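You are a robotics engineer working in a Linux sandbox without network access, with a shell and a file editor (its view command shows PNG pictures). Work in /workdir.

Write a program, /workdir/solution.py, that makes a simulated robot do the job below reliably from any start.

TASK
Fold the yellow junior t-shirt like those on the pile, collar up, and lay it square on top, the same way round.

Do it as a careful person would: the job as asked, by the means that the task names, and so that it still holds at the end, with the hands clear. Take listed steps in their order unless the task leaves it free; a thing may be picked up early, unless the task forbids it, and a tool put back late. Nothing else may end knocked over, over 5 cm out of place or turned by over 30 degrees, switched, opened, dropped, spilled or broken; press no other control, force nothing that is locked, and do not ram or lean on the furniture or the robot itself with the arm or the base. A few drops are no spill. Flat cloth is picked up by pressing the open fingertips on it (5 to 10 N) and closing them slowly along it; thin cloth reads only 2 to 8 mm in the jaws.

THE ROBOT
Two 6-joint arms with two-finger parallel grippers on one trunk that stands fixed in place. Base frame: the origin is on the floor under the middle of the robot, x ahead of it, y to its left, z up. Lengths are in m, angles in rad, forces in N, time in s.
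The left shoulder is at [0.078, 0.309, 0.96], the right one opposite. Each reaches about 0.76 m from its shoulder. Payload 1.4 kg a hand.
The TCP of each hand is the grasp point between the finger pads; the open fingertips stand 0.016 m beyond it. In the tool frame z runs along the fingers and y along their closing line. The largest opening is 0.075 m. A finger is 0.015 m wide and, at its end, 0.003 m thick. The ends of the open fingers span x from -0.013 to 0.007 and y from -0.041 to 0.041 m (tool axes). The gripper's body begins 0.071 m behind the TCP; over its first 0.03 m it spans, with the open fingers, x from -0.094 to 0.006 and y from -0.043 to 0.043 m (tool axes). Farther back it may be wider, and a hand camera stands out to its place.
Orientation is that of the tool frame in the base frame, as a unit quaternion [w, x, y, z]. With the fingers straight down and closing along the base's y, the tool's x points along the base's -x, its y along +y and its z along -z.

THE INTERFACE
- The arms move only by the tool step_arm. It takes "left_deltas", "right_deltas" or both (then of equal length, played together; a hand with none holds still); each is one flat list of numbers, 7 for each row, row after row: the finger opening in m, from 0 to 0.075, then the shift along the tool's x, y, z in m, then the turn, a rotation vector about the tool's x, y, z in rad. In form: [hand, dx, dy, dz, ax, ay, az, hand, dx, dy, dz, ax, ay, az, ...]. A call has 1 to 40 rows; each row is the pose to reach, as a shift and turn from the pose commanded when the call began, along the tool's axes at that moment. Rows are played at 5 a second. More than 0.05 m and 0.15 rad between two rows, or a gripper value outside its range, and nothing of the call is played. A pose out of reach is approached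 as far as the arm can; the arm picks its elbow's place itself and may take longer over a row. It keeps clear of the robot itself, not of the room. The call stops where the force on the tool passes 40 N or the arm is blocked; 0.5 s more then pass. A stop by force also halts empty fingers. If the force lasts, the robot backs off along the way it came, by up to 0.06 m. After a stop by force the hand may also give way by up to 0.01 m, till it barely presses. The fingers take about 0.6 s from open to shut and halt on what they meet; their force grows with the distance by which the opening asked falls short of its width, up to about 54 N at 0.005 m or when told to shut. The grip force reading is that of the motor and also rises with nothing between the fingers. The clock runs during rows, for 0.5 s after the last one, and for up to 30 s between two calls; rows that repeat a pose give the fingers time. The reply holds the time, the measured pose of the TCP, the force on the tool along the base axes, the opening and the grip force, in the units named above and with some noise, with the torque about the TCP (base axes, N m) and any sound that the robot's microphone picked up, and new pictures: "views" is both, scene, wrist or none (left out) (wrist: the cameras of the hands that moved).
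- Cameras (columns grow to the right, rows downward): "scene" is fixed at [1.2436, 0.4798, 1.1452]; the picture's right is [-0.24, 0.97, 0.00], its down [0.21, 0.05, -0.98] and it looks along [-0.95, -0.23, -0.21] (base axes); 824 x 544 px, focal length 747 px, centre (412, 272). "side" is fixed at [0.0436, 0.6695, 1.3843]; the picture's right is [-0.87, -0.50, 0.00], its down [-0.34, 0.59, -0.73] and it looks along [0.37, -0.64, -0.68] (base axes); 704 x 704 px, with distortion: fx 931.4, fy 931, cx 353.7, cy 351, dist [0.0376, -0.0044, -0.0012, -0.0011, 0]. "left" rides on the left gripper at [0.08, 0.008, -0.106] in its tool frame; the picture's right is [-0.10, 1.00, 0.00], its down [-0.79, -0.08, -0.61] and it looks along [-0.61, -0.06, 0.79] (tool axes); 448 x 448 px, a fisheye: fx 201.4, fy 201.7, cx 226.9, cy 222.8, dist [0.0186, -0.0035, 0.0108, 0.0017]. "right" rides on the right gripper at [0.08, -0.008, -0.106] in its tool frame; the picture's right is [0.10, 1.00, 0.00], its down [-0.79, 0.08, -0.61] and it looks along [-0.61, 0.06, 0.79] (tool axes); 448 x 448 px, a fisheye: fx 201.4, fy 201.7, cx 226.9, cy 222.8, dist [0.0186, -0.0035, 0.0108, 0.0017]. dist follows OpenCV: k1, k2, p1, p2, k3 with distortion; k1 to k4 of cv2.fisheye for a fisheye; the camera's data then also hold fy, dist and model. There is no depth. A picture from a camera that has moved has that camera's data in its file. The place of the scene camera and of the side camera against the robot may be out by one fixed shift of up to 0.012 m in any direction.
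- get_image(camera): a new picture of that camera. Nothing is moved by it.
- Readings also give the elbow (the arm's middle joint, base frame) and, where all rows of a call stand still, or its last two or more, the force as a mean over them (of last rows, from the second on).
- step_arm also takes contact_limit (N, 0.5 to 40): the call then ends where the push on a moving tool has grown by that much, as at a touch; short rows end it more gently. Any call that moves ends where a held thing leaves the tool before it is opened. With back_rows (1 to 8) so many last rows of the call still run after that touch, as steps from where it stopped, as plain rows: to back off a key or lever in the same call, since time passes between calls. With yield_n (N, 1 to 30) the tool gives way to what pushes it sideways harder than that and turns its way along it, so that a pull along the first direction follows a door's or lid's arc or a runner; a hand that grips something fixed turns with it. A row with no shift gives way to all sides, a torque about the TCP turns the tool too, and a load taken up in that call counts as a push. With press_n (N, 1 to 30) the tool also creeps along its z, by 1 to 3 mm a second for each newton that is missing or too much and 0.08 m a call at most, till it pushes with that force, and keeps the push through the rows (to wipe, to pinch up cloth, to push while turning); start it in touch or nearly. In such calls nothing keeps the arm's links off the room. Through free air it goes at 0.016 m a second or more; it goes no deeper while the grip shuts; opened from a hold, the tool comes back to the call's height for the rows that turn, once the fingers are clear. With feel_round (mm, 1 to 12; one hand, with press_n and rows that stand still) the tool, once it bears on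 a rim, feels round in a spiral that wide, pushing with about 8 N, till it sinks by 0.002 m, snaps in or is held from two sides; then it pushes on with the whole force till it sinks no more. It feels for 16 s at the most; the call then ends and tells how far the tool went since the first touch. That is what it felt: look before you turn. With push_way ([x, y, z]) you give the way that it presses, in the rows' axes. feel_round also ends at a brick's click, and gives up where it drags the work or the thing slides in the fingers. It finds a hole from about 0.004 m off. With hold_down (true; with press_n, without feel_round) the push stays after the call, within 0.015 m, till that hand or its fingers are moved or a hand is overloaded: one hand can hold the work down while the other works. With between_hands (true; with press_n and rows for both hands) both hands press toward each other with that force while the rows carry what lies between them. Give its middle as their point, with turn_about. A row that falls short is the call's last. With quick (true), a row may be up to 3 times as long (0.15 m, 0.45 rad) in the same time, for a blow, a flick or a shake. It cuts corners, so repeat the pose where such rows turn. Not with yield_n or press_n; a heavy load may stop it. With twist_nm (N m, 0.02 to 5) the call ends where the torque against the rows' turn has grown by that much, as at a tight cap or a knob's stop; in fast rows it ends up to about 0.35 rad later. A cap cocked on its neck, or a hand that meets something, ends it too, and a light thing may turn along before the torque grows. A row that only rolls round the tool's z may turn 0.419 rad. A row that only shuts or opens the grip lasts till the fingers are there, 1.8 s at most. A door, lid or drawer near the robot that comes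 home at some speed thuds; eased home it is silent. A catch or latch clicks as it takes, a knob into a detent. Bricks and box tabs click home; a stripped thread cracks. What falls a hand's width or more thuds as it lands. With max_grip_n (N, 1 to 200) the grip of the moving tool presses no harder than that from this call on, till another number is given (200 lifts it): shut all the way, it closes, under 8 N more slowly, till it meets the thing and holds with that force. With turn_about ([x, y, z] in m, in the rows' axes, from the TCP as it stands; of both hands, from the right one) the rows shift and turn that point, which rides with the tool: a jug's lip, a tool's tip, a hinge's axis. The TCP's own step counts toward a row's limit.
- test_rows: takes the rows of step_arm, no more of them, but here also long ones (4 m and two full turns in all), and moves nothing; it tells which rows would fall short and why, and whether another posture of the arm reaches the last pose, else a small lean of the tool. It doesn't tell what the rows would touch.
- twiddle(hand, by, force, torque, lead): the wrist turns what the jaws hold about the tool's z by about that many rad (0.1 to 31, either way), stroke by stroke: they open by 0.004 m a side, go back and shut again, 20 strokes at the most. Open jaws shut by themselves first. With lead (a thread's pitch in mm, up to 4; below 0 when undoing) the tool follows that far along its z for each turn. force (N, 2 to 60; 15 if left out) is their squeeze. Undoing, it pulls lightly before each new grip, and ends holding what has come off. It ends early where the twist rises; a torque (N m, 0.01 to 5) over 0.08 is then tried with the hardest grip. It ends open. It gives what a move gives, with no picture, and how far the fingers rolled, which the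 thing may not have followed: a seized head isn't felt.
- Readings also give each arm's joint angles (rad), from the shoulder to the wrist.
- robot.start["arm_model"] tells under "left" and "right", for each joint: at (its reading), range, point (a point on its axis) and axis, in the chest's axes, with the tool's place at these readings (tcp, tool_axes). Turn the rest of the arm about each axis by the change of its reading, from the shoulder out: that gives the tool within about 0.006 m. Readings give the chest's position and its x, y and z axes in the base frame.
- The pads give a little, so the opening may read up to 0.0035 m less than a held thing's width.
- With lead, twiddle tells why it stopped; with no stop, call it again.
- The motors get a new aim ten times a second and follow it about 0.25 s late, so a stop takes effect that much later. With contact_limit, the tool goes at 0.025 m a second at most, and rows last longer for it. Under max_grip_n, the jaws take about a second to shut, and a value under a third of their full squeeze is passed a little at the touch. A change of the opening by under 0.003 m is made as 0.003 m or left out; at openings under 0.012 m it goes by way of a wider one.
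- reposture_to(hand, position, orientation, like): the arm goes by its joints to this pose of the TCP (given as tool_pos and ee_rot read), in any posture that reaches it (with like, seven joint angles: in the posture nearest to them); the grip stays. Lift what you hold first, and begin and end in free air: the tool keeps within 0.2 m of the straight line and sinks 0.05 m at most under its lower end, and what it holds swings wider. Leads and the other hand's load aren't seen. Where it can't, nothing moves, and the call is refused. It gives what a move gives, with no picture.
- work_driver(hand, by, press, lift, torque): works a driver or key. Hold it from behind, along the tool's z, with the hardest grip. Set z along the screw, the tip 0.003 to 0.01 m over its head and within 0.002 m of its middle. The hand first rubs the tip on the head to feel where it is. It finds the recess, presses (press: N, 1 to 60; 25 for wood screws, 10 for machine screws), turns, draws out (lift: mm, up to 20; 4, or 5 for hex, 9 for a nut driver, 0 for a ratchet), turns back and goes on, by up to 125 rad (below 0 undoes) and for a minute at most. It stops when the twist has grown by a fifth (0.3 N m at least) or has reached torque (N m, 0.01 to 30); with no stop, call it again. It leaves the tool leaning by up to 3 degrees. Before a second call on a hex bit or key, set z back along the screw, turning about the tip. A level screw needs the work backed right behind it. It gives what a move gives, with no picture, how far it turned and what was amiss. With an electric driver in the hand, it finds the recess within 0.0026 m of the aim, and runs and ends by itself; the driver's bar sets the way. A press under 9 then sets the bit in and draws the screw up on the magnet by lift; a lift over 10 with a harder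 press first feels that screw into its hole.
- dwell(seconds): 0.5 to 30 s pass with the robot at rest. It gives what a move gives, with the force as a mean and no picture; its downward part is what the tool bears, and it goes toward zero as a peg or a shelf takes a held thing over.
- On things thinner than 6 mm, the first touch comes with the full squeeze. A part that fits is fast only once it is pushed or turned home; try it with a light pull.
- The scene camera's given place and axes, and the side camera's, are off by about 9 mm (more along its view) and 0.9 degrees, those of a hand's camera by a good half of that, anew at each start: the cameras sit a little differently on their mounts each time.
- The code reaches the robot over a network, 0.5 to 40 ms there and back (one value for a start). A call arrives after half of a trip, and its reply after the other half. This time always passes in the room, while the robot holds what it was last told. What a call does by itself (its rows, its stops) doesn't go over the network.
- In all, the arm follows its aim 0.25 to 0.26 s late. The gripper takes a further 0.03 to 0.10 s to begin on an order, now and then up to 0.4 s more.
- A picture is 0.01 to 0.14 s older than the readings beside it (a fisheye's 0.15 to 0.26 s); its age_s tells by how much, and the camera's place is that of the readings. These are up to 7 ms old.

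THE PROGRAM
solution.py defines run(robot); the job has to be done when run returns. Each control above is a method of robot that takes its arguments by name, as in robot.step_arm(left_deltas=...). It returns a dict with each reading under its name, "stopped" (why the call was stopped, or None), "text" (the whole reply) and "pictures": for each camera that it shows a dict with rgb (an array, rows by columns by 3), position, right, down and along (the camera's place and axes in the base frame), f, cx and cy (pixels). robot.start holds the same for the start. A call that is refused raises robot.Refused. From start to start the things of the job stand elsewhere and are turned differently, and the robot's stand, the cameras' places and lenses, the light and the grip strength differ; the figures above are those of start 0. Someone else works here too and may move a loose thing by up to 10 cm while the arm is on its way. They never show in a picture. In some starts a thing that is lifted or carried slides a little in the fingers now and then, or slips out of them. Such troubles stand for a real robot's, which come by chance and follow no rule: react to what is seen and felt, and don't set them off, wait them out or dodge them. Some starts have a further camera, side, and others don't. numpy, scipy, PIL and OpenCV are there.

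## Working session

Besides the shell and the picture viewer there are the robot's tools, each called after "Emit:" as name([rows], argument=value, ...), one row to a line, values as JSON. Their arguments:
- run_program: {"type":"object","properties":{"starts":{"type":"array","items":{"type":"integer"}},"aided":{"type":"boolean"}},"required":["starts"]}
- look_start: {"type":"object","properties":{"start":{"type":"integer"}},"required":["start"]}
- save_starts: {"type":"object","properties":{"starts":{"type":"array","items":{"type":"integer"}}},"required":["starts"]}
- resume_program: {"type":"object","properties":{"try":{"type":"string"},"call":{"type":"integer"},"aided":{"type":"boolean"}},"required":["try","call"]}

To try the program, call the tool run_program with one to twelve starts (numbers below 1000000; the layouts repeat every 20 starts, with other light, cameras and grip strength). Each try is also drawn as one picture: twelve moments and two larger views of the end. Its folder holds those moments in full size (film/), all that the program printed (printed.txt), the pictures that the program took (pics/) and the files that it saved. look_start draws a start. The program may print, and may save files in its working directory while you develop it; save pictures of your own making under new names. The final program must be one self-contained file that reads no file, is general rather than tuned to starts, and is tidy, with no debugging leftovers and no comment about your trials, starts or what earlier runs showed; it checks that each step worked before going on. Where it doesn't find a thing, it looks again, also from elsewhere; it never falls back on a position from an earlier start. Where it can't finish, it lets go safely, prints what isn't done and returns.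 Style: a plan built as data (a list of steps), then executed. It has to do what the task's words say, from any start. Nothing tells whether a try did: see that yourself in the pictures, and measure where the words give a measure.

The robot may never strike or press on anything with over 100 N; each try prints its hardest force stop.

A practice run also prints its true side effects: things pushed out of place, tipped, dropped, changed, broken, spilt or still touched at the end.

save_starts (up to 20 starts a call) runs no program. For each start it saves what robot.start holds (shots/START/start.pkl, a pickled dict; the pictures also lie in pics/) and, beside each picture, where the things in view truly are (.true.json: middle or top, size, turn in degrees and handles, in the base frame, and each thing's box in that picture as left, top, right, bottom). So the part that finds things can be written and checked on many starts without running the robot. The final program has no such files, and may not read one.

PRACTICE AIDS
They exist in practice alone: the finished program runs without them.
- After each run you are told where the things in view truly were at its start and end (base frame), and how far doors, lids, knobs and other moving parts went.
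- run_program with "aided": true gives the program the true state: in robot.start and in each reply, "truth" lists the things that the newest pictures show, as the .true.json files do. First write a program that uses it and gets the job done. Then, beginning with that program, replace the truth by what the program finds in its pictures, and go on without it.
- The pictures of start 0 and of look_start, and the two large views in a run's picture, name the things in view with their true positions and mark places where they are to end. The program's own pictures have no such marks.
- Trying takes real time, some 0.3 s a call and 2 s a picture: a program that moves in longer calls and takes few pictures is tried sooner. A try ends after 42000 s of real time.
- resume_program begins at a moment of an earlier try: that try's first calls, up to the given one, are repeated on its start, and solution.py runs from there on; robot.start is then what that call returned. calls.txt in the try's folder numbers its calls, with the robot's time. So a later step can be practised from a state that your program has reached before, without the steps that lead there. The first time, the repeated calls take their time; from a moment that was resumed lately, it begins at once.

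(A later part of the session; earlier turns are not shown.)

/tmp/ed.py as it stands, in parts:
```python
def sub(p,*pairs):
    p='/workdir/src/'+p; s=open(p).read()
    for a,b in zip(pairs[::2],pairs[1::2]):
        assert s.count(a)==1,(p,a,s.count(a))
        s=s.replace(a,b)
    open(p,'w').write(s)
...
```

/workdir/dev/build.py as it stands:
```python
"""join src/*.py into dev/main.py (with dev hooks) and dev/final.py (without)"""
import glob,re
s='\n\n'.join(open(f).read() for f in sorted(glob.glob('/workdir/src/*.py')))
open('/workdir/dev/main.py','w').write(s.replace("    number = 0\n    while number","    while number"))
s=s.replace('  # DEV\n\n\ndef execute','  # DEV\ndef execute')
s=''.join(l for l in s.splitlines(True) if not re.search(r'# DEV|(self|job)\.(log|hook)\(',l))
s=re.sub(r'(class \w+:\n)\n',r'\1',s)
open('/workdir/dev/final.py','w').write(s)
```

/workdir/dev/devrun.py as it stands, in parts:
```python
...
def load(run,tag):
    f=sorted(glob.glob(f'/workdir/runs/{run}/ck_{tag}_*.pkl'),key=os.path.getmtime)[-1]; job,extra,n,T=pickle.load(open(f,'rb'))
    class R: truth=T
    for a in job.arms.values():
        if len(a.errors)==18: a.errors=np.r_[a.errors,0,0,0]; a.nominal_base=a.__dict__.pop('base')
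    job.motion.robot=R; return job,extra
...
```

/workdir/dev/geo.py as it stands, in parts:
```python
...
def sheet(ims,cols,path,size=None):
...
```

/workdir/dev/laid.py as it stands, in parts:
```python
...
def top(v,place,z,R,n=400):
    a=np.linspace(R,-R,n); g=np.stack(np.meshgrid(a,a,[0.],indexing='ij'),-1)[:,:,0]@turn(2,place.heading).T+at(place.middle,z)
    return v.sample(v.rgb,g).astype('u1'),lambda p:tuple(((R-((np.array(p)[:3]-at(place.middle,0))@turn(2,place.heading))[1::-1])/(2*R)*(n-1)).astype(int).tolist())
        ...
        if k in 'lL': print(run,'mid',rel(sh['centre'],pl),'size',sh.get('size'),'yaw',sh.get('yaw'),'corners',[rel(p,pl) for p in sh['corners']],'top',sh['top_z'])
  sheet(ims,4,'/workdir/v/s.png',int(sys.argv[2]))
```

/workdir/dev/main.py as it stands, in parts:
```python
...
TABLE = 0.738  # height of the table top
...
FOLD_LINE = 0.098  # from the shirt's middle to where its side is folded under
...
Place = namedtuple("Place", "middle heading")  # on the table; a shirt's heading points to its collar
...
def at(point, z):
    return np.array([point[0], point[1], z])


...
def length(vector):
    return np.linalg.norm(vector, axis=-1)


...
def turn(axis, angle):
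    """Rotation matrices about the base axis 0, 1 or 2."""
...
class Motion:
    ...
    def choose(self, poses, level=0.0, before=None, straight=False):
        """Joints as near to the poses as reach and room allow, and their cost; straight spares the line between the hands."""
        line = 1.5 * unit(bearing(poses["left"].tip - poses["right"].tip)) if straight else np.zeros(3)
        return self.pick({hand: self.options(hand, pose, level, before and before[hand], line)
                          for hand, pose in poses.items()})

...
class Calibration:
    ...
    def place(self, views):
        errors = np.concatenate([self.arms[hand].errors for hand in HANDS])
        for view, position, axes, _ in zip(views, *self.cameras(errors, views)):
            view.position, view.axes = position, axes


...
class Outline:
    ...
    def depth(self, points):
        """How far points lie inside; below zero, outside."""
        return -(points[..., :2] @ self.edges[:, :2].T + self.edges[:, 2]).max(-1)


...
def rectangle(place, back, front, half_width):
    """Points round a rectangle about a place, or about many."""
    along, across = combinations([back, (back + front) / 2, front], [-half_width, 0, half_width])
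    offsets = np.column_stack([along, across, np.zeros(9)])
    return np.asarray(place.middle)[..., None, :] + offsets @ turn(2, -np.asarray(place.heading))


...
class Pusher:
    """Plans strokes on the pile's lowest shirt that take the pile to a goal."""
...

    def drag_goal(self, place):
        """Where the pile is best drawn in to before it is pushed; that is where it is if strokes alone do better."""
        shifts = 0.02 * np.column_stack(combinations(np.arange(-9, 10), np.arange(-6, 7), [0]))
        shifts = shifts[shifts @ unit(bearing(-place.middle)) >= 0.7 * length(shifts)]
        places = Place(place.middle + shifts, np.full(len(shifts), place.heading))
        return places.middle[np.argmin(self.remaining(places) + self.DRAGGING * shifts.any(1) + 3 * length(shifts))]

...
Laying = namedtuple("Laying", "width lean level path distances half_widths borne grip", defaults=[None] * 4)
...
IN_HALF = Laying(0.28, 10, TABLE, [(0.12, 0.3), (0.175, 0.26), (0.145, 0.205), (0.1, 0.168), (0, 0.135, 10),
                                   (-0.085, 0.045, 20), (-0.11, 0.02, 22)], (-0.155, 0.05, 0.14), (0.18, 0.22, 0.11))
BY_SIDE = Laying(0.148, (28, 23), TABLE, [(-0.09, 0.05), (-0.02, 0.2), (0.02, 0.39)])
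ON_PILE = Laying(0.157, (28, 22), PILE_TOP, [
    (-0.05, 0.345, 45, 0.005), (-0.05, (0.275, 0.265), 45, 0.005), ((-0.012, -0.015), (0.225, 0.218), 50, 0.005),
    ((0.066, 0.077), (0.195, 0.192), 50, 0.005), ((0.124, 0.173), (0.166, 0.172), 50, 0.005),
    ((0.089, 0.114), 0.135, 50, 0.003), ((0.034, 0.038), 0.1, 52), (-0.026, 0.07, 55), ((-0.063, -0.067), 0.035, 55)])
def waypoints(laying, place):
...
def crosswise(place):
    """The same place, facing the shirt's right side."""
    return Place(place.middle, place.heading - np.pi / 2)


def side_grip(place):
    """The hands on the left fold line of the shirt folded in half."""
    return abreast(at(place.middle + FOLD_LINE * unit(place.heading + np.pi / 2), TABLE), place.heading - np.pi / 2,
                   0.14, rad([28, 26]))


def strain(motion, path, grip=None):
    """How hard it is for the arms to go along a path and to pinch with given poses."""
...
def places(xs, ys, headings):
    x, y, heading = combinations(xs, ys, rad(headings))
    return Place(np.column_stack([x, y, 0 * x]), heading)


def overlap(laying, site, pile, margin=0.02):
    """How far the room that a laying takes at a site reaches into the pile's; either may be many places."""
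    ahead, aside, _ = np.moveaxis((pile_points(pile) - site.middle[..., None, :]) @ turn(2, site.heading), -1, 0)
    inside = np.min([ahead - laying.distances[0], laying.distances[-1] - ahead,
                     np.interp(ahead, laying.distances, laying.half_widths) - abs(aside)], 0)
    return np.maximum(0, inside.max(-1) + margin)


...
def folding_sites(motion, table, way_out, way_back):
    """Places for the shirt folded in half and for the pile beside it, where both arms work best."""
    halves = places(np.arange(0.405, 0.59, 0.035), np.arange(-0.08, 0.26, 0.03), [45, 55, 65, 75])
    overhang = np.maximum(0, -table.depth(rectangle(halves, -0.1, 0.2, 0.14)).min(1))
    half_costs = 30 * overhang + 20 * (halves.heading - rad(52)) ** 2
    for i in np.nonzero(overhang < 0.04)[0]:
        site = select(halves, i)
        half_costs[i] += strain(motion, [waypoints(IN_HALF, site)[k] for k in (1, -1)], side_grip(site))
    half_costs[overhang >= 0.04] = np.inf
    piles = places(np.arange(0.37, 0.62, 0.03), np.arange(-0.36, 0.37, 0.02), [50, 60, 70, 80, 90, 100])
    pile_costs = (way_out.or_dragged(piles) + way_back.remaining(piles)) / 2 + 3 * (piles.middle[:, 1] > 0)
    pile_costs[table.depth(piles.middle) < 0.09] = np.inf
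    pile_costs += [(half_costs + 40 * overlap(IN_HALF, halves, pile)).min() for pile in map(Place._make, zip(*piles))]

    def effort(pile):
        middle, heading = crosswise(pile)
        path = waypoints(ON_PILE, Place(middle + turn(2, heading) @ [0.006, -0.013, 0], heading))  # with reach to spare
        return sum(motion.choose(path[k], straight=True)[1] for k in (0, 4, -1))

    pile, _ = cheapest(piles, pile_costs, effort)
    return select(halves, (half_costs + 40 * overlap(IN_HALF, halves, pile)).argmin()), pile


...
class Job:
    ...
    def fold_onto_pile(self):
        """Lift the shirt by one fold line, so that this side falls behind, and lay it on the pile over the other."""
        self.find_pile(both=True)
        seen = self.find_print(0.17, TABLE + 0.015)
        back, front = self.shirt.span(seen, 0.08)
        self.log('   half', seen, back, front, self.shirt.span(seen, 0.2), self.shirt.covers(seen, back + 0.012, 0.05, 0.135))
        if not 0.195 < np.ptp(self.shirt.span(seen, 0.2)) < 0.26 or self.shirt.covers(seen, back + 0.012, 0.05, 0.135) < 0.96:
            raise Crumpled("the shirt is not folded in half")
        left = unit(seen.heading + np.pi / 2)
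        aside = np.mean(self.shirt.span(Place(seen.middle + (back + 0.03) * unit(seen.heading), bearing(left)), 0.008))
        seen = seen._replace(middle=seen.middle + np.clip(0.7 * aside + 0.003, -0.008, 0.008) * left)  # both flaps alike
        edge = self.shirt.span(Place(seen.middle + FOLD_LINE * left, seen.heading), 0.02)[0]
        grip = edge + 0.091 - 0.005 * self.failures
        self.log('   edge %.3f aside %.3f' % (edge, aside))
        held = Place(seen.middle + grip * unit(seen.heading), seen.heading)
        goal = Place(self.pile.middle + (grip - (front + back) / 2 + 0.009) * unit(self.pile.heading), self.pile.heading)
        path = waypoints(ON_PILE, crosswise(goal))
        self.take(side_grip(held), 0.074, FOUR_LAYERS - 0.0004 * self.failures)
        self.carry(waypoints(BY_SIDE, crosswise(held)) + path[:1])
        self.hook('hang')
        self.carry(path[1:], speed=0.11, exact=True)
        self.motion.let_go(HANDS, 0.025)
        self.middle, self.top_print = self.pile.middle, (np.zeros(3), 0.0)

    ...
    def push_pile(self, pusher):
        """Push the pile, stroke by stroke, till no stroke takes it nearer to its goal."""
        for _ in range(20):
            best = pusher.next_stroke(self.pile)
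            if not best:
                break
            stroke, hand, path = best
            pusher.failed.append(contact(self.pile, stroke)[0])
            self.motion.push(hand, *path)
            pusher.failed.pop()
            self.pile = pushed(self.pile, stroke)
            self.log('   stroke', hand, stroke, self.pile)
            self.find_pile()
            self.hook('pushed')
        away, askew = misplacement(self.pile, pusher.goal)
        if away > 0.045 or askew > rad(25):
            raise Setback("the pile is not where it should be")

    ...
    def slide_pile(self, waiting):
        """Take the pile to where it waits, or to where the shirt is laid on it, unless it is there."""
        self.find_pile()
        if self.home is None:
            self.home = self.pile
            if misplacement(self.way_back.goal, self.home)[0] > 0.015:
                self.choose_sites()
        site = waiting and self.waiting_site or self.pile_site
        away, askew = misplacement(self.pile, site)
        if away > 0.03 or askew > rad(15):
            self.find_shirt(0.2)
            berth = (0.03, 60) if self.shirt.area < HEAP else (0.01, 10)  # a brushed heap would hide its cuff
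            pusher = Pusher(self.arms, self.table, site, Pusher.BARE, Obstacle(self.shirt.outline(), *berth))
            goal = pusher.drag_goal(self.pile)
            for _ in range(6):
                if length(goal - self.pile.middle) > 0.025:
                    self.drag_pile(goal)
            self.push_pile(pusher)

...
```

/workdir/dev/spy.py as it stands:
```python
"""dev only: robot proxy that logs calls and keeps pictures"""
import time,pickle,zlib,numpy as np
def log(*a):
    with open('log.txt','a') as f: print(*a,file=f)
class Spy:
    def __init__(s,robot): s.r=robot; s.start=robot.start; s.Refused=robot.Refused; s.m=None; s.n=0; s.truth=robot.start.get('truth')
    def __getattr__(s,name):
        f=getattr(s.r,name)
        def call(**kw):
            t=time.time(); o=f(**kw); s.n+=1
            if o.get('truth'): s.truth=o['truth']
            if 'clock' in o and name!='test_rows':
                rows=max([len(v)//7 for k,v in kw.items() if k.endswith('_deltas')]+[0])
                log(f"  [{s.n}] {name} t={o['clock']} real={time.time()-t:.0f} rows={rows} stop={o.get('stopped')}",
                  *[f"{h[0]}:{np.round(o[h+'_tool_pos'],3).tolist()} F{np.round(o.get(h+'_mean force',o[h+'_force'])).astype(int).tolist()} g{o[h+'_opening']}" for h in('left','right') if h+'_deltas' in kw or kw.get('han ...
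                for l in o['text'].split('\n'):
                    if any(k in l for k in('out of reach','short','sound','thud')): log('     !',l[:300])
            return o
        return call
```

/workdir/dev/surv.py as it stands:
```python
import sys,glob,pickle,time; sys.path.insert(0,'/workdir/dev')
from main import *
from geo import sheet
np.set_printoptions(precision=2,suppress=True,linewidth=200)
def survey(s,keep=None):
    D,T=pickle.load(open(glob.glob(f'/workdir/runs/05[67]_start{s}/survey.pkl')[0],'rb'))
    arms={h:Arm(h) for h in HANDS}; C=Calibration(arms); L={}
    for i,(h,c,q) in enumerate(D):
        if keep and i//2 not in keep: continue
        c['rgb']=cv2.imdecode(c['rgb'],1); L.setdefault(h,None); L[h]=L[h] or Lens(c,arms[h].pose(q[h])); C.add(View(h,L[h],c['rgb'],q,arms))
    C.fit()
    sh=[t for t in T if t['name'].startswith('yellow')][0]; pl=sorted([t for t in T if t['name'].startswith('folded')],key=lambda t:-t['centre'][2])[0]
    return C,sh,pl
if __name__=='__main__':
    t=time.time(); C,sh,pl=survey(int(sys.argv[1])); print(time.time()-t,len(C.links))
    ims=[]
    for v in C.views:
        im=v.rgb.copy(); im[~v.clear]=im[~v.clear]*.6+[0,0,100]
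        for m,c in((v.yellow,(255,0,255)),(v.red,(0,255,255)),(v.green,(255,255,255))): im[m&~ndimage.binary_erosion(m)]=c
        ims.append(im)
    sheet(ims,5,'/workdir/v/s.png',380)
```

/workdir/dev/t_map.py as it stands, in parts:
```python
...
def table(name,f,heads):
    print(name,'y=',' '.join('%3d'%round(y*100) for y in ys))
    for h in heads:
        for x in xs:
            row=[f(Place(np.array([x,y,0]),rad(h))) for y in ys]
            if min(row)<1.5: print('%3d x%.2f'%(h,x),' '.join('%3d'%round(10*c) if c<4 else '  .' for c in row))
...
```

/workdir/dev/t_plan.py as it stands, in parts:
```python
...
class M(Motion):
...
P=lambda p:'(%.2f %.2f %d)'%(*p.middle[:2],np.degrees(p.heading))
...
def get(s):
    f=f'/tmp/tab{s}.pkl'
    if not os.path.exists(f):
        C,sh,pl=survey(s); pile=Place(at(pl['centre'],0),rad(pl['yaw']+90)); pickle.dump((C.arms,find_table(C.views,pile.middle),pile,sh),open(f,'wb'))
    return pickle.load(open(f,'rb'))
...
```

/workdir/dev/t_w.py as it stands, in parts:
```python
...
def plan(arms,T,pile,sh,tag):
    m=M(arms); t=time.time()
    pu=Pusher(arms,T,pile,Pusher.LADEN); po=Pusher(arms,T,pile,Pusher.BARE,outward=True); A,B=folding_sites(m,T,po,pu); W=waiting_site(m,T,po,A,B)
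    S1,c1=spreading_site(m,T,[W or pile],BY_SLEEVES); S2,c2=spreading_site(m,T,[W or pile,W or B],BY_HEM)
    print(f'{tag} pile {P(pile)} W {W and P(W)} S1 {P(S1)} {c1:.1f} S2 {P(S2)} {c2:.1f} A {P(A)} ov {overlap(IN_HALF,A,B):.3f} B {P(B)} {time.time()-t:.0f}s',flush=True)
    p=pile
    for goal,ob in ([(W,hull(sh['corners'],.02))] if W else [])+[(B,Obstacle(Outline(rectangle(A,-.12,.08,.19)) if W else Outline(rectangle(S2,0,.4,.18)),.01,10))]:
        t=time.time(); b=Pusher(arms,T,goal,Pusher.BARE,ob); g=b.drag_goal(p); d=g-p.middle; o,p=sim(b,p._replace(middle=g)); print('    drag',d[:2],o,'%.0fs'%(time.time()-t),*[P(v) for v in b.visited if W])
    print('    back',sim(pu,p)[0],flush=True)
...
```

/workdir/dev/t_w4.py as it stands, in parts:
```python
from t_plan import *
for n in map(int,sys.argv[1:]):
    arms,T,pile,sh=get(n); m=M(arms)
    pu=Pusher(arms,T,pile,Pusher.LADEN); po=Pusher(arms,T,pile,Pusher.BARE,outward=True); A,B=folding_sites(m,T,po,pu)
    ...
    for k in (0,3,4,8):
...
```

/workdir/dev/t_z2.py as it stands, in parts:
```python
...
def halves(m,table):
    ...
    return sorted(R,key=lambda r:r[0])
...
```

```bash
cd /workdir/dev; cat > t_z5.py <<'EOF'
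from t_plan import *
arms,T,pile,sh=get(0); m=M(arms)
print(P(pile),T.edges.round(3),sh['centre'])
for hd in (35,45,55):
  print('A heading',hd,' cols y',np.arange(0,.16,.025))
  for x in np.arange(.50,.63,.02):
    row=[]
    for y in np.arange(0,.16,.025):
        s=Place(np.array([x,y,0]),rad(hd)); c=strain(m,[waypoints(IN_HALF,s)[k] for k in (1,-1)],side_grip(s))
        d=T.depth(s.middle+turn(2,s.heading)@[-.116,.098,0]); row.append('%5.1f/%3.0f'%(c,d*1e3))
    print('%.2f'%x,*row)
def effort(pile):
    middle, heading = crosswise(pile)
    path = waypoints(ON_PILE, Place(middle + turn(2, heading) @ [0.006, -0.013, 0], heading))
    return sum(m.choose(path[k], straight=True)[1] for k in (0, 4, -1))
for hd in (60,80,100,120,135):
  print('B heading',hd,' cols y',np.arange(.26,.42,.02))
  for x in np.arange(.31,.47,.03):
    print('%.2f'%x,*['%5.1f'%effort(Place(np.array([x,y,0]),rad(hd))) for y in np.arange(.26,.42,.02)])
EOF
python3 t_z5.py
```

```text
(0.54 0.17 55) [[-0.69  0.73 -0.62]
 [ 0.73  0.69 -1.07]
 [-0.73 -0.69  0.32]
 [ 0.69 -0.73 -0.68]] [0.365, 0.343, 0.77]
A heading 35  cols y [0.   0.03 0.05 0.08 0.1  0.12 0.15]
0.50   1.6/-58   2.3/-41   3.2/-24   3.7/ -7   4.8/ 10   6.0/ 28   8.6/ 45
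0.52   1.7/-43   2.5/-26   3.4/ -9   3.8/  8   4.9/ 25   9.3/ 42  14.2/ 59
0.54   1.1/-29   2.3/-12   3.0/  5   5.0/ 22   9.9/ 40  15.1/ 57  19.9/ 74
0.56   1.3/-14   2.2/  3   6.2/ 20  10.6/ 37  15.3/ 54  20.3/ 71  25.7/ 88
0.58   4.4/  0   8.0/ 17  11.7/ 35  15.8/ 52  21.0/ 69  24.9/ 86  30.1/103
0.60  11.0/ 15  14.2/ 32  17.7/ 49  21.6/ 66  25.7/ 83  30.3/100  35.6/118
0.62  17.9/ 29  20.9/ 47  24.2/ 64  27.9/ 81  31.9/ 98  36.2/115  40.9/132
A heading 45  cols y [0.   0.03 0.05 0.08 0.1  0.12 0.15]
0.50   0.2/-76   0.5/-59   0.9/-42   1.3/-25   2.1/ -8   7.3/  9  12.7/ 27
0.52   0.2/-62   0.5/-45   1.1/-27   2.5/-10   7.5/  7  12.9/ 24  18.1/ 41
0.54   0.3/-47   0.7/-30   4.0/-13   8.3/  4  13.3/ 21  18.6/ 39  23.6/ 56
0.56   1.9/-32   5.7/-15   9.8/  2  14.2/ 19  19.1/ 36  24.2/ 53  29.2/ 70
0.58   8.2/-18  11.6/ -1  15.7/ 16  20.0/ 33  24.6/ 51  29.5/ 68  34.8/ 85
0.60  15.0/ -3  18.1/ 14  21.7/ 31  26.0/ 48  30.4/ 65  35.1/ 82  39.3/ 99
0.62  21.7/ 11  24.7/ 28  28.0/ 45  31.7/ 63  35.7/ 80  40.3/ 97  44.7/114
A heading 55  cols y [0.   0.03 0.05 0.08 0.1  0.12 0.15]
0.50   0.1/-91   0.1/-74   0.1/-57   0.3/-39   5.1/-22  10.5/ -5  15.9/ 12
0.52   0.1/-76   0.1/-59   1.3/-42   5.9/-25  10.6/ -8  15.9/  9  21.2/ 27
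0.54   0.1/-62   2.8/-45   7.0/-27  11.5/-10  16.2/  7  21.3/ 24  26.5/ 41
0.56   4.8/-47   8.7/-30  12.8/-13  17.1/  4  21.8/ 21  26.8/ 39  31.9/ 56
0.58  10.9/-32  14.7/-15  18.6/  2  22.8/ 19  27.4/ 36  32.4/ 53  37.4/ 70
0.60  17.3/-18  21.0/ -1  24.8/ 16  28.8/ 33  33.1/ 51  37.9/ 68  43.0/ 85
0.62  24.1/ -3  27.6/ 14  31.3/ 31  35.1/ 48  39.1/ 65  43.6/ 82  48.1/ 99
B heading 60  cols y [0.26 0.28 0.3  0.32 0.34 0.36 0.38 0.4 ]
0.31  56.9  57.8  61.2  67.6  69.3  72.0  74.4  75.3
0.34  34.6  36.1  37.5  40.0  44.5  46.8  49.3  52.4
0.37  18.6  21.2  23.3  25.4  27.5  31.0  33.5  36.0
0.40   4.1   5.6   7.6  10.4  12.9  15.1  18.6  21.6
0.43   2.9   3.9   5.2   6.4   7.9   9.7  12.3  15.2
0.46   2.6   4.2   5.2   6.8   8.6  10.5  13.5  17.2
B heading 80  cols y [0.26 0.28 0.3  0.32 0.34 0.36 0.38 0.4 ]
0.31  49.5  48.6  49.5  50.8  51.5  51.8  53.0  55.5
0.34  23.2  24.3  25.5  26.7  28.3  29.4  30.5  32.0
0.37   3.2   4.8   6.3   8.1   9.9  12.5  14.7  17.2
0.40   0.6   1.0   1.5   2.0   2.9   4.1   6.2   9.4
0.43   0.5   0.8   1.1   1.7   2.8   4.3   7.8  14.5
0.46   0.4   0.8   1.3   2.2   3.9   8.1  14.5  21.1
B heading 100  cols y [0.26 0.28 0.3  0.32 0.34 0.36 0.38 0.4 ]
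0.31  41.6  42.9  43.1  42.8  42.1  40.1  39.8  42.0
0.34  17.2  16.7  16.8  16.6  14.3  12.1  14.6  20.7
0.37   1.9   3.0   2.5   3.3   3.8   6.2  10.6  15.8
0.40   0.2   0.2   0.4   1.0   5.0  10.1  15.4  20.8
0.43   0.3   0.4   1.7   6.3  11.2  16.1  21.3  26.5
0.46   0.5   3.8   8.3  12.9  17.7  22.5  27.5  32.6
B heading 120  cols y [0.26 0.28 0.3  0.32 0.34 0.36 0.38 0.4 ]
0.31  31.5  33.2  35.3  35.2  37.9  41.6  45.1  49.6
0.34  15.5  17.3  18.6  22.4  27.0  31.2  34.5  39.2
0.37   3.1   3.7   8.0  12.7  17.4  23.2  27.9  33.6
0.40   1.0   5.8  10.6  15.5  20.6  25.6  30.8  36.1
0.43   7.5  12.2  16.9  21.7  26.6  31.6  36.6  41.8
0.46  14.3  18.8  23.4  28.1  32.9  37.8  42.7  47.8
B heading 135  cols y [0.26 0.28 0.3  0.32 0.34 0.36 0.38 0.4 ]
0.31  36.0  37.7  40.8  46.0  49.5  53.4  56.3  60.1
0.34  21.1  25.6  30.7  35.6  39.8  43.5  47.3  50.0
0.37  12.5  17.5  21.9  26.3  31.0  35.8  40.4  45.1
0.40  11.5  16.3  21.4  26.4  31.5  36.6  41.9  47.2
0.43  17.4  22.2  27.1  32.0  37.1  42.1  47.3  52.5
0.46  24.1  28.7  33.4  38.3  43.2  48.2  53.2  58.4
```

```bash
cd /workdir/dev; rm -f ../v/s.png; cat > t_edge.py <<'EOF'
from devrun import *
from geo import sheet
from laid import top
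ims=[]
for run in sys.argv[1:]:
    f=sorted(glob.glob(f'/workdir/runs/{run}/ck_print_*.pkl'),key=os.path.getmtime)[1]; job,_,n,T=pickle.load(open(f,'rb'))
    V=sorted(job.calibration.views[-4:],key=lambda v:length(at(v.position-job.middle,0))); place=Place(job.middle,job.half_site.heading)
    im,px=top(V[0],place,TABLE,.3,500); a=np.linspace(.3,-.3,500); g=np.stack(np.meshgrid(a,a,[0.],indexing='ij'),-1)[:,:,0]@turn(2,place.heading).T+at(place.middle,TABLE)
    im[abs(job.table.depth(g))<.001]=(255,0,0); cv2.putText(im,run,(5,18),0,.6,(255,255,255),2); ims.append(im); print(run,[t['name'] for t in T],job.table.edges.round(3).tolist())
sheet(ims,3,'/workdir/v/s.png',500)
EOF
python3 t_edge.py 107_start240 107_start280 108_start260 107_start243 107_start247 108_start248
```

```text
107_start240 ['yellow junior t-shirt', 'folded yellow t-shirt', 'folded yellow t-shirt', 'folded yellow t-shirt'] [[-0.694, 0.72, -0.617], [0.72, 0.694, -1.073], [-0.72, -0.694, 0.321], [0.694, -0.72, -0.676]]
107_start280 ['yellow junior t-shirt', 'folded yellow t-shirt', 'folded yellow t-shirt', 'folded yellow t-shirt'] [[-0.724, -0.689, 0.319], [0.689, -0.724, -0.68], [-0.689, 0.724, -0.61], [0.724, 0.689, -1.076]]
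108_start260 ['yellow junior t-shirt', 'folded yellow t-shirt', 'folded yellow t-shirt', 'folded yellow t-shirt'] [[-0.707, 0.707, -0.226], [0.707, 0.707, -1.066], [-0.707, -0.707, 0.309], [0.707, -0.707, -0.689]]
107_start243 ['yellow junior t-shirt', 'folded yellow t-shirt', 'folded yellow t-shirt', 'folded yellow t-shirt'] [[-1.0, 0.007, 0.313], [0.007, 1.0, -0.443], [-0.007, -1.0, -0.832], [1.0, -0.007, -1.069]]
107_start247 ['yellow junior t-shirt', 'folded yellow t-shirt', 'folded yellow t-shirt', 'folded yellow t-shirt'] [[-0.0, -1.0, -0.639], [1.0, -0.0, -1.068], [-1.0, 0.0, 0.308], [-0.0, 1.0, -0.636]]
108_start248 ['yellow junior t-shirt', 'folded yellow t-shirt', 'folded yellow t-shirt', 'folded yellow t-shirt'] [[-0.017, -1.0, -0.821], [1.0, -0.017, -1.067], [-1.0, 0.017, 0.305], [0.017, 1.0, -0.553]]
```

View /workdir/v/s.png

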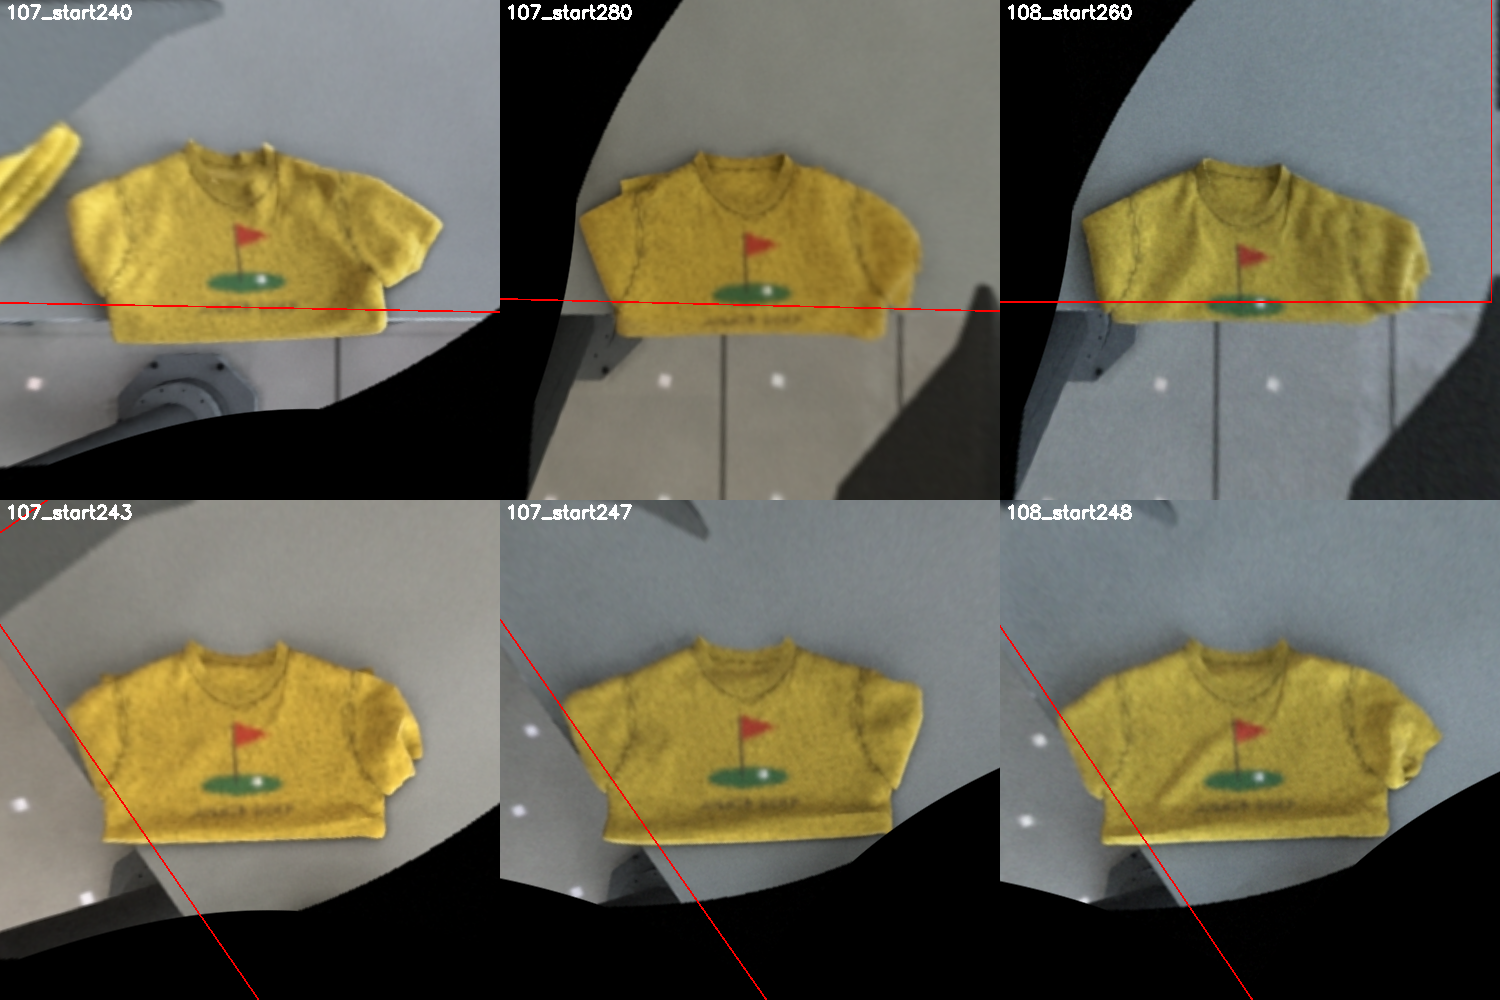

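```bash
cd /workdir/dev; cp -r ../src src_108; cat ed.py; cat > /tmp/e1.py <<'EOF'
from ed import *
sub('f_site','''    halves = places(np.arange(0.405, 0.59, 0.035), np.arange(-0.08, 0.26, 0.03), [45, 55, 65, 75])
    overhang = np.maximum(0, -table.depth(rectangle(halves, -0.1, 0.2, 0.14)).min(1))
    half_costs = 30 * overhang + 20 * (halves.heading - rad(52)) ** 2
''','''    halves = places(np.arange(0.41, 0.59, 0.025), np.arange(-0.08, 0.26, 0.02), [35, 45, 55, 65, 75])
    overhang = np.maximum(0, -table.depth(rectangle(halves, -0.1, 0.2, 0.14)).min(1))
    unborne = np.maximum(0, -table.depth(rectangle(halves, -0.115, 0, FOLD_LINE)[:, 2]))  # where the right hand pinches
    half_costs = 30 * overhang + 300 * unborne + 20 * (halves.heading - rad(52)) ** 2
''','BY_SIDE = Laying(0.148,','BY_SIDE = Laying(0.16,','ON_PILE = Laying(0.157,','ON_PILE = Laying(0.169,',
'''                   0.14, rad([28, 26]))''','''                   0.152, rad([28, 26]))''',
'[0.006, -0.013, 0]','[0.006, -0.016, 0]')
sub('g_job','grip = edge + 0.091 - 0.005 * self.failures','grip = edge + 0.085 - 0.004 * self.failures','/ 2 + 0.009)','/ 2 + 0.013)',
'''            goal = pusher.drag_goal(self.pile)
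''','''            goal = pusher.drag_goal(self.pile, 0 if self.failures else Pusher.DRAGGING)
''','if away > 0.045 or askew > rad(25):','if away > 0.045 + 0.01 * self.failures or askew > rad(25):')
sub('e_push','''    def drag_goal(self, place):''','''    def drag_goal(self, place, reluctance):''','self.DRAGGING * shifts.any(1)','reluctance * shifts.any(1)')
EOF
cp /tmp/e1.py e1.py; python3 e1.py; rm e1.py; python3 build.py; sed -i 's/drag_goal(p)/drag_goal(p,2.)/' t_w.py; time python3 t_w4.py 0 4 6 18 3 7 8 10 14
```

```text
def sub(p,*pairs):
    p='/workdir/src/'+p; s=open(p).read()
    for a,b in zip(pairs[::2],pairs[1::2]):
        assert s.count(a)==1,(p,a,s.count(a))
        s=s.replace(a,b)
    open(p,'w').write(s)
def between(p,a,b,new):
    p='/workdir/src/'+p; s=open(p).read(); assert s.count(a)==1,(a,s.count(a)); i=s.index(a); j=s.index(b,i+1) if b else len(s)
    open(p,'w').write(s[:i]+new+s[j:])
0 (0.54 0.17 55) A (0.55 0.01 45) B (0.40 0.32 90) out 1.1 back 1.2 0: 0.4 l43/0.109 r53/0.013 | 3: 0.0 l43/0.198 r54/0.013 | 4: 0.2 l43/0.178 r60/0.012 | 8: 0.2 l45/0.367 r42/0.063
4 (0.69 -0.09 50) A (0.41 0.16 55) B (0.61 -0.16 100) out 2.3 back 0.7 0: 0.1 l50/0.023 r41/0.031 | 3: 0.0 l51/0.013 r45/0.046 | 4: 0.4 l52/0.013 r58/0.019 | 8: 0.0 l46/0.097 r49/0.240
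6 (0.69 0.01 31) A (0.41 0.16 65) B (0.58 -0.16 100) out 2.6 back 1.3 0: 0.1 l49/0.025 r41/0.044 | 3: 0.0 l45/0.022 r45/0.065 | 4: 0.1 l53/0.021 r52/0.015 | 8: 0.0 l46/0.119 r49/0.262
18 (0.64 -0.13 71) A (0.44 0.13 65) B (0.58 -0.20 100) out 1.1 back 0.6 0: 0.2 l50/0.019 r41/0.043 | 3: 0.0 l46/0.014 r45/0.071 | 4: 0.3 l55/0.018 r52/0.024 | 8: 0.0 l46/0.086 r49/0.265
3 (0.51 -0.53 -12) A (0.48 0.07 55) B (0.43 -0.26 70) out 1.2 back 1.1 0: 0.0 l41/0.015 r41/0.138 | 3: 0.0 l43/0.016 r45/0.231 | 4: 0.1 l53/0.018 r45/0.167 | 8: 0.1 l46/0.166 r39/0.409
7 (0.56 -0.33 -13) A (0.48 0.07 55) B (0.46 -0.26 80) out 1.0 back 0.8 0: 0.0 l43/0.017 r41/0.126 | 3: 0.0 l45/0.026 r45/0.201 | 4: 0.1 l53/0.018 r45/0.131 | 8: 0.0 l46/0.139 r46/0.410
8 (0.55 -0.47 -25) A (0.48 0.07 55) B (0.46 -0.26 80) out 1.2 back 1.0 0: 0.1 l49/0.028 r41/0.133 | 3: 0.0 l45/0.016 r45/0.212 | 4: 0.1 l55/0.018 r45/0.142 | 8: 0.0 l46/0.132 r43/0.404
10 (0.43 -0.31 -2) A (0.51 0.04 55) B (0.40 -0.28 80) out 0.7 back 0.9 0: 0.0 l45/0.017 r41/0.136 | 3: 0.0 l43/0.034 r45/0.237 | 4: 0.0 l45/0.021 r45/0.175 | 8: 0.2 l46/0.146 r29/0.359
14 (0.29 -0.42 13) A (0.51 0.04 55) B (0.40 -0.28 90) out 2.0 back 0.7 0: 0.1 l48/0.022 r41/0.112 | 3: 0.0 l43/0.024 r45/0.214 | 4: 0.0 l45/0.021 r45/0.154 | 8: 0.1 l46/0.112 r44/0.394Traceback (most recent call last):
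  File "/workdir/dev/e1.py", line 2, in <module>
    sub('f_site','''    halves = places(np.arange(0.405, 0.59, 0.035), np.arange(-0.08, 0.26, 0.03), [45, 55, 65, 75])
    ~~~^^^^^^^^^^^^^^^^^^^^^^^^^^^^^^^^^^^^^^^^^^^^^^^^^^^^^^^^^^^^^^^^^^^^^^^^^^^^^^^^^^^^^^^^^^^^^^^^^^^^^^^^^^^^^^^
        overhang = np.maximum(0, -table.depth(rectangle(halves, -0.1, 0.2, 0.14)).min(1))
        ^^^^^^^^^^^^^^^^^^^^^^^^^^^^^^^^^^^^^^^^^^^^^^^^^^^^^^^^^^^^^^^^^^^^^^^^^^^^^^^^^
    ...<6 lines>...
    '''                   0.14, rad([28, 26]))''','''                   0.152, rad([28, 26]))''',
    ^^^^^^^^^^^^^^^^^^^^^^^^^^^^^^^^^^^^^^^^^^^^^^^^^^^^^^^^^^^^^^^^^^^^^^^^^^^^^^^^^^^^^^^^^^^^^
    '[0.006, -0.013, 0]','[0.006, -0.016, 0]')
    ^^^^^^^^^^^^^^^^^^^^^^^^^^^^^^^^^^^^^^^^^^
  File "/workdir/dev/ed.py", line 2, in sub
    p='/workdir/src/'+p; s=open(p).read()
                           ~~~~^^^
FileNotFoundError: [Errno 2] No such file or directory: '/workdir/src/f_site'

real	1m32.187s
user	1m31.116s
sys	0m1.250s
```

```bash
cd /workdir/dev; sed -i "s/sub('f_site'/sub('f_site.py'/; s/sub('g_job'/sub('g_job.py'/; s/sub('e_push'/sub('e_push.py'/" /tmp/e1.py; PYTHONPATH=. python3 /tmp/e1.py && python3 build.py && time python3 t_w4.py 0 4 6 18 3 7 8 10 14
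```

```text
0 (0.54 0.17 55) A (0.56 0.02 35) B (0.40 0.32 100) out 1.1 back 1.2 0: 0.1 l39/0.116 r54/0.024 | 3: 0.0 l43/0.224 r50/0.016 | 4: 0.4 l43/0.202 r60/0.013 | 8: 0.1 l34/0.360 r49/0.115
4 (0.69 -0.09 50) A (0.41 0.16 65) B (0.58 -0.14 100) out 2.4 back 0.9 0: 0.0 l43/0.017 r41/0.051 | 3: 0.0 l43/0.020 r45/0.072 | 4: 0.1 l47/0.020 r52/0.021 | 8: 0.0 l46/0.136 r49/0.270
6 (0.69 0.01 31) A (0.41 0.14 65) B (0.58 -0.16 100) out 2.6 back 1.3 0: 0.1 l49/0.029 r41/0.043 | 3: 0.0 l45/0.027 r45/0.064 | 4: 0.1 l47/0.013 r52/0.014 | 8: 0.0 l46/0.124 r49/0.260
18 (0.64 -0.13 71) A (0.41 0.14 65) B (0.58 -0.18 100) out 1.1 back 0.5 0: 0.1 l49/0.020 r41/0.045 | 3: 0.0 l45/0.017 r45/0.071 | 4: 0.1 l53/0.016 r52/0.023 | 8: 0.0 l46/0.109 r49/0.268
3 (0.51 -0.53 -12) A (0.49 0.06 55) B (0.43 -0.26 70) out 1.2 back 1.1 0: 0.0 l41/0.017 r41/0.138 | 3: 0.0 l43/0.019 r45/0.231 | 4: 0.1 l53/0.020 r45/0.167 | 8: 0.1 l46/0.170 r39/0.410
7 (0.56 -0.33 -13) A (0.49 0.04 55) B (0.43 -0.28 70) out 1.0 back 0.9 0: 0.0 l44/0.025 r41/0.142 | 3: 0.0 l45/0.023 r45/0.237 | 4: 0.1 l55/0.019 r45/0.173 | 8: 0.1 l46/0.154 r36/0.400
8 (0.55 -0.47 -25) A (0.49 0.06 55) B (0.43 -0.26 70) out 1.2 back 1.1 0: 0.0 l44/0.028 r41/0.150 | 3: 0.0 l45/0.027 r45/0.252 | 4: 0.1 l53/0.014 r45/0.189 | 8: 0.1 l46/0.164 r36/0.413
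10 (0.43 -0.31 -2) A (0.49 0.04 55) B (0.43 -0.28 70) out 0.6 back 0.9 0: 0.0 l41/0.015 r41/0.141 | 3: 0.0 l43/0.015 r45/0.236 | 4: 0.1 l53/0.016 r45/0.171 | 8: 0.1 l46/0.158 r36/0.398
14 (0.29 -0.42 13) A (0.49 0.06 55) B (0.40 -0.28 80) out 2.0 back 0.7 0: 0.0 l43/0.022 r41/0.134 | 3: 0.0 l43/0.028 r45/0.235 | 4: 0.0 l45/0.015 r45/0.174 | 8: 0.2 l46/0.147 r29/0.355
real	1m58.190s
user	1m57.163s
sys	0m1.204s
```

```bash
cd /workdir/dev; cat > t_z6.py <<'EOF'
from t_plan import *
arms,T,pile,sh=get(4); m=M(arms); B=Place(np.array([.585,-.15,0]),rad(100))
Y=np.arange(.10,.27,.02)
for hd in (45,55,65,75,85):
  print('A heading',hd,' cols y',Y)
  for x in np.arange(.33,.46,.02):
    row=[]
    for y in Y:
        s=Place(np.array([x,y,0]),rad(hd)); W=waypoints(IN_HALF,s); c=strain(m,[W[k] for k in (1,-1)]); g=strain(m,[W[-1]],side_grip(s))-strain(m,[W[-1]])
        row.append('%4.1f+%4.1f/%2.0f'%(c,min(g,99),overlap(IN_HALF,s,B)*1e3))
    print('%.2f'%x,*row)
EOF
python3 t_z6.py
```

```text
A heading 45  cols y [0.1  0.12 0.14 0.16 0.18 0.2  0.22 0.24 0.26]
0.33 39.7+23.1/20 38.1+24.7/ 3 35.7+26.8/ 0 31.9+29.2/ 0 27.5+30.1/ 0 27.3+33.6/ 0 27.3+36.7/ 0 27.3+36.9/ 0 30.7+39.3/ 0
0.35 23.4+14.5/31 20.7+13.8/14 17.4+15.3/ 0 14.3+17.2/ 0 14.3+19.6/ 0 14.5+23.2/ 0 14.2+27.7/ 0 14.2+30.9/ 0 19.2+31.5/ 0
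0.37  6.0+ 8.5/42  3.9+ 8.5/25  2.3+11.1/ 9  2.3+12.4/ 0  2.3+13.8/ 0  2.3+16.9/ 0  2.3+20.3/ 0  2.5+20.3/ 0  7.8+23.6/ 0
0.39  0.7+ 5.2/54  0.7+ 6.5/37  0.7+ 6.9/20  0.7+ 9.6/ 3  0.7+ 9.4/ 0  0.6+10.3/ 0  0.6+11.3/ 0  1.2+15.2/ 0  6.0+15.9/ 0
0.41  0.4+ 2.0/65  0.5+ 4.1/48  0.5+ 3.4/31  0.4+ 4.5/14  0.4+ 7.3/ 0  0.4+ 6.5/ 0  1.0+ 7.3/ 0  5.7+ 8.8/ 0 10.4+11.4/ 0
0.43  0.3+ 1.5/76  0.3+ 2.2/60  0.3+ 3.1/43  0.3+ 3.6/26  0.3+ 4.7/ 9  1.3+ 5.9/ 0  5.7+ 6.4/ 0 10.3+ 7.7/ 0 14.9+ 9.0/ 0
0.45  0.2+ 1.5/82  0.2+ 2.2/68  0.2+ 3.1/54  0.2+ 3.6/37  1.9+ 4.6/20  6.1+ 5.7/ 5 10.5+ 6.2/ 0 15.0+ 7.4/ 0 19.6+ 8.7/ 0
A heading 55  cols y [0.1  0.12 0.14 0.16 0.18 0.2  0.22 0.24 0.26]
0.33 33.9+ 8.3/17 34.8+ 9.6/ 2 35.6+11.6/ 0 36.7+13.8/ 0 39.0+16.0/ 0 31.1+18.8/ 0 36.2+22.7/ 0 30.6+25.8/ 0 28.7+29.2/ 0
0.35 22.1+ 6.8/31 23.2+ 7.5/17 25.2+ 8.5/ 2 26.8+ 9.8/ 0 26.9+11.5/ 0 23.0+13.0/ 0 18.3+14.4/ 0 15.2+17.4/ 0 19.6+19.3/ 0
0.37 11.1+ 2.8/45 13.3+ 3.9/31  5.6+ 4.5/16 13.1+ 5.4/ 1  9.7+ 8.9/ 0  5.9+ 8.0/ 0  2.9+ 9.1/ 0  6.5+12.1/ 0 11.6+14.6/ 0
0.39  5.1+ 0.9/60  0.9+ 1.7/45  2.8+ 2.3/30  1.9+ 3.4/16  0.8+ 4.2/ 1  0.8+ 5.6/ 0  4.1+ 4.6/ 0  8.9+ 5.9/ 0 13.9+ 6.7/ 0
0.41  0.6+ 0.2/74  0.6+ 0.4/59  0.6+ 0.9/44  0.6+ 1.3/30  0.6+ 2.2/15  3.7+ 3.2/ 3  8.4+ 3.8/ 0 13.2+ 5.0/ 0 18.1+ 6.3/ 0
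0.43  0.4+ 0.1/73  0.4+ 0.4/57  0.4+ 0.9/40  0.4+ 1.3/24  3.6+ 2.1/ 8  8.2+ 3.0/ 0 12.8+ 3.6/ 0 17.6+ 4.6/ 0 22.4+ 5.8/ 0
0.45  0.2+ 0.1/62  0.2+ 0.4/45  0.3+ 0.9/29  3.9+ 1.2/13  8.3+ 2.0/ 0 12.8+ 2.8/ 0 17.4+ 3.3/ 0 22.1+ 4.3/ 0 26.8+ 5.4/ 0
A heading 65  cols y [0.1  0.12 0.14 0.16 0.18 0.2  0.22 0.24 0.26]
0.33 30.6+ 4.7/21 29.0+ 5.8/ 9 27.3+ 5.9/ 0 27.1+ 6.7/ 0 27.8+ 7.8/ 0 30.1+ 9.1/ 0 32.0+10.6/ 0 35.5+12.1/ 0 34.4+15.7/ 0
0.35 14.1+ 1.4/38 12.7+ 2.0/26 12.9+ 3.0/14 14.6+ 4.3/ 2 17.2+ 6.3/ 0 19.0+ 5.8/ 0 20.9+ 6.9/ 0 19.6+ 8.3/ 0 24.8+ 9.8/ 0
0.37  2.3+ 0.3/54  1.6+ 1.3/42  2.5+ 2.1/30  4.2+ 0.8/18  5.8+ 1.1/ 6  6.9+ 3.5/ 0  6.8+ 2.6/ 0 20.1+ 3.7/ 0 19.9+ 4.5/ 0
0.39  1.0+ 0.0/70  0.8+ 0.0/52  0.8+ 0.0/34  2.0+ 0.2/16  1.4+ 0.4/ 0  4.9+ 1.1/ 0 12.2+ 1.7/ 0 16.0+ 2.7/ 0 20.3+ 3.3/ 0
0.41  0.5+ 0.0/62  0.5+ 0.0/44  0.5+ 0.0/26  0.6+ 0.1/ 8  4.3+ 0.4/ 0  9.1+ 0.9/ 0 14.1+ 1.4/ 0 19.1+ 2.3/ 0 24.2+ 2.9/ 0
0.43  0.3+ 0.0/54  0.3+ 0.0/35  0.3+ 0.0/17  3.9+ 0.1/ 1  8.6+ 0.3/ 0 13.4+ 0.8/ 0 18.3+ 1.2/ 0 23.2+ 2.0/ 0 28.2+ 3.0/ 0
0.45  0.2+ 0.0/53  0.3+ 0.0/41  4.1+ 0.0/29  8.6+ 0.1/17 13.2+ 0.3/ 5 17.9+ 0.7/ 0 22.7+ 1.1/ 0 27.5+ 1.8/ 0 32.5+ 2.6/ 0
A heading 75  cols y [0.1  0.12 0.14 0.16 0.18 0.2  0.22 0.24 0.26]
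0.33 29.1+ 4.0/31 28.0+ 4.0/23 26.3+ 4.1/14 24.3+ 3.9/ 5 22.1+ 6.4/ 0 20.7+ 8.2/ 0 23.5+10.4/ 0 30.3+ 5.9/ 0 36.3+ 6.5/ 0
0.35 15.1+ 1.5/50 11.6+ 1.4/39  8.0+ 1.3/20  6.4+ 1.3/ 0  6.2+ 1.4/ 0  6.7+ 2.2/ 0 14.0+ 3.5/ 0 20.7+ 5.1/ 0 26.1+ 4.3/ 0
0.37  2.7+ 0.2/53  2.0+ 0.2/34  0.9+ 0.2/14  0.9+ 0.2/ 0  1.0+ 0.3/ 0  5.1+ 0.8/ 0 10.4+ 1.5/ 0 16.7+ 2.5/ 0 23.5+ 2.0/ 0
0.39  0.7+ 0.0/48  0.7+ 0.0/29  0.7+ 0.0/ 9  0.6+ 0.0/ 0  3.8+ 0.0/ 0  8.9+ 0.0/ 0 14.1+ 0.2/ 0 19.5+ 0.6/ 0 24.8+ 1.1/ 0
0.41  0.4+ 0.0/43  0.4+ 0.0/23  0.4+ 0.0/ 9  2.9+ 0.0/ 0  7.9+ 0.0/ 0 13.0+ 0.0/ 0 18.0+ 0.2/ 0 23.3+ 0.4/ 0 28.6+ 1.0/ 0
0.43  0.3+ 0.0/45  0.3+ 0.0/36  2.4+ 0.0/27  7.2+ 0.0/18 12.1+ 0.0/ 0 17.1+ 0.0/ 0 22.2+ 0.1/ 0 27.3+ 0.3/ 0 32.5+ 0.8/ 0
0.45  0.2+ 0.0/63  2.2+ 0.0/53  6.9+ 0.0/34 11.6+ 0.0/14 16.5+ 0.0/ 0 21.4+ 0.0/ 0 26.4+ 0.1/ 0 31.5+ 0.2/ 0 36.6+ 0.6/ 0
A heading 85  cols y [0.1  0.12 0.14 0.16 0.18 0.2  0.22 0.24 0.26]
0.33 27.8+ 4.2/34 27.3+ 3.9/14 24.2+ 3.9/ 0 20.9+ 4.0/ 0 17.2+ 4.2/ 0 17.7+ 4.8/ 0 22.1+ 4.4/ 0 27.3+ 4.3/ 0 33.1+ 5.0/ 0
0.35 14.8+ 0.9/33 12.3+ 0.9/13  9.2+ 0.9/ 0  8.5+ 0.9/ 0  6.9+ 0.8/ 0 10.5+ 0.8/ 0 14.6+ 1.0/ 0 20.0+ 0.9/ 0 25.7+ 1.1/ 0
0.37  4.0+ 0.0/31  3.7+ 0.0/11  4.2+ 0.0/ 0  4.4+ 0.0/ 0  6.1+ 0.0/ 0 11.3+ 0.0/ 0 15.5+ 0.0/ 0 20.9+ 0.0/ 0 26.5+ 0.1/ 0
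0.39  1.4+ 0.0/29  1.6+ 0.0/15  1.9+ 0.0/10  2.4+ 0.0/ 0  7.5+ 0.0/ 0 12.1+ 0.0/ 0 17.3+ 0.0/ 0 22.8+ 0.0/ 0 28.2+ 0.0/ 0
0.41  0.3+ 0.0/40  0.3+ 0.0/32  0.4+ 0.0/12  4.8+ 0.0/ 0 10.0+ 0.0/ 0 15.3+ 0.0/ 0 20.6+ 0.0/ 0 26.0+ 0.0/ 0 31.5+ 0.0/ 0
0.43  0.2+ 0.0/50  0.2+ 0.0/30  3.8+ 0.0/10  8.8+ 0.0/ 0 13.9+ 0.0/ 0 19.2+ 0.0/ 0 24.4+ 0.0/ 0 29.8+ 0.0/ 0 35.2+ 0.0/ 0
0.45  0.2+ 0.0/48  3.2+ 0.0/28  8.1+ 0.0/ 8 13.1+ 0.0/ 0 18.2+ 0.0/ 0 23.3+ 0.0/ 0 28.5+ 0.0/ 0 33.8+ 0.0/ 0 39.2+ 0.0/ 0
```

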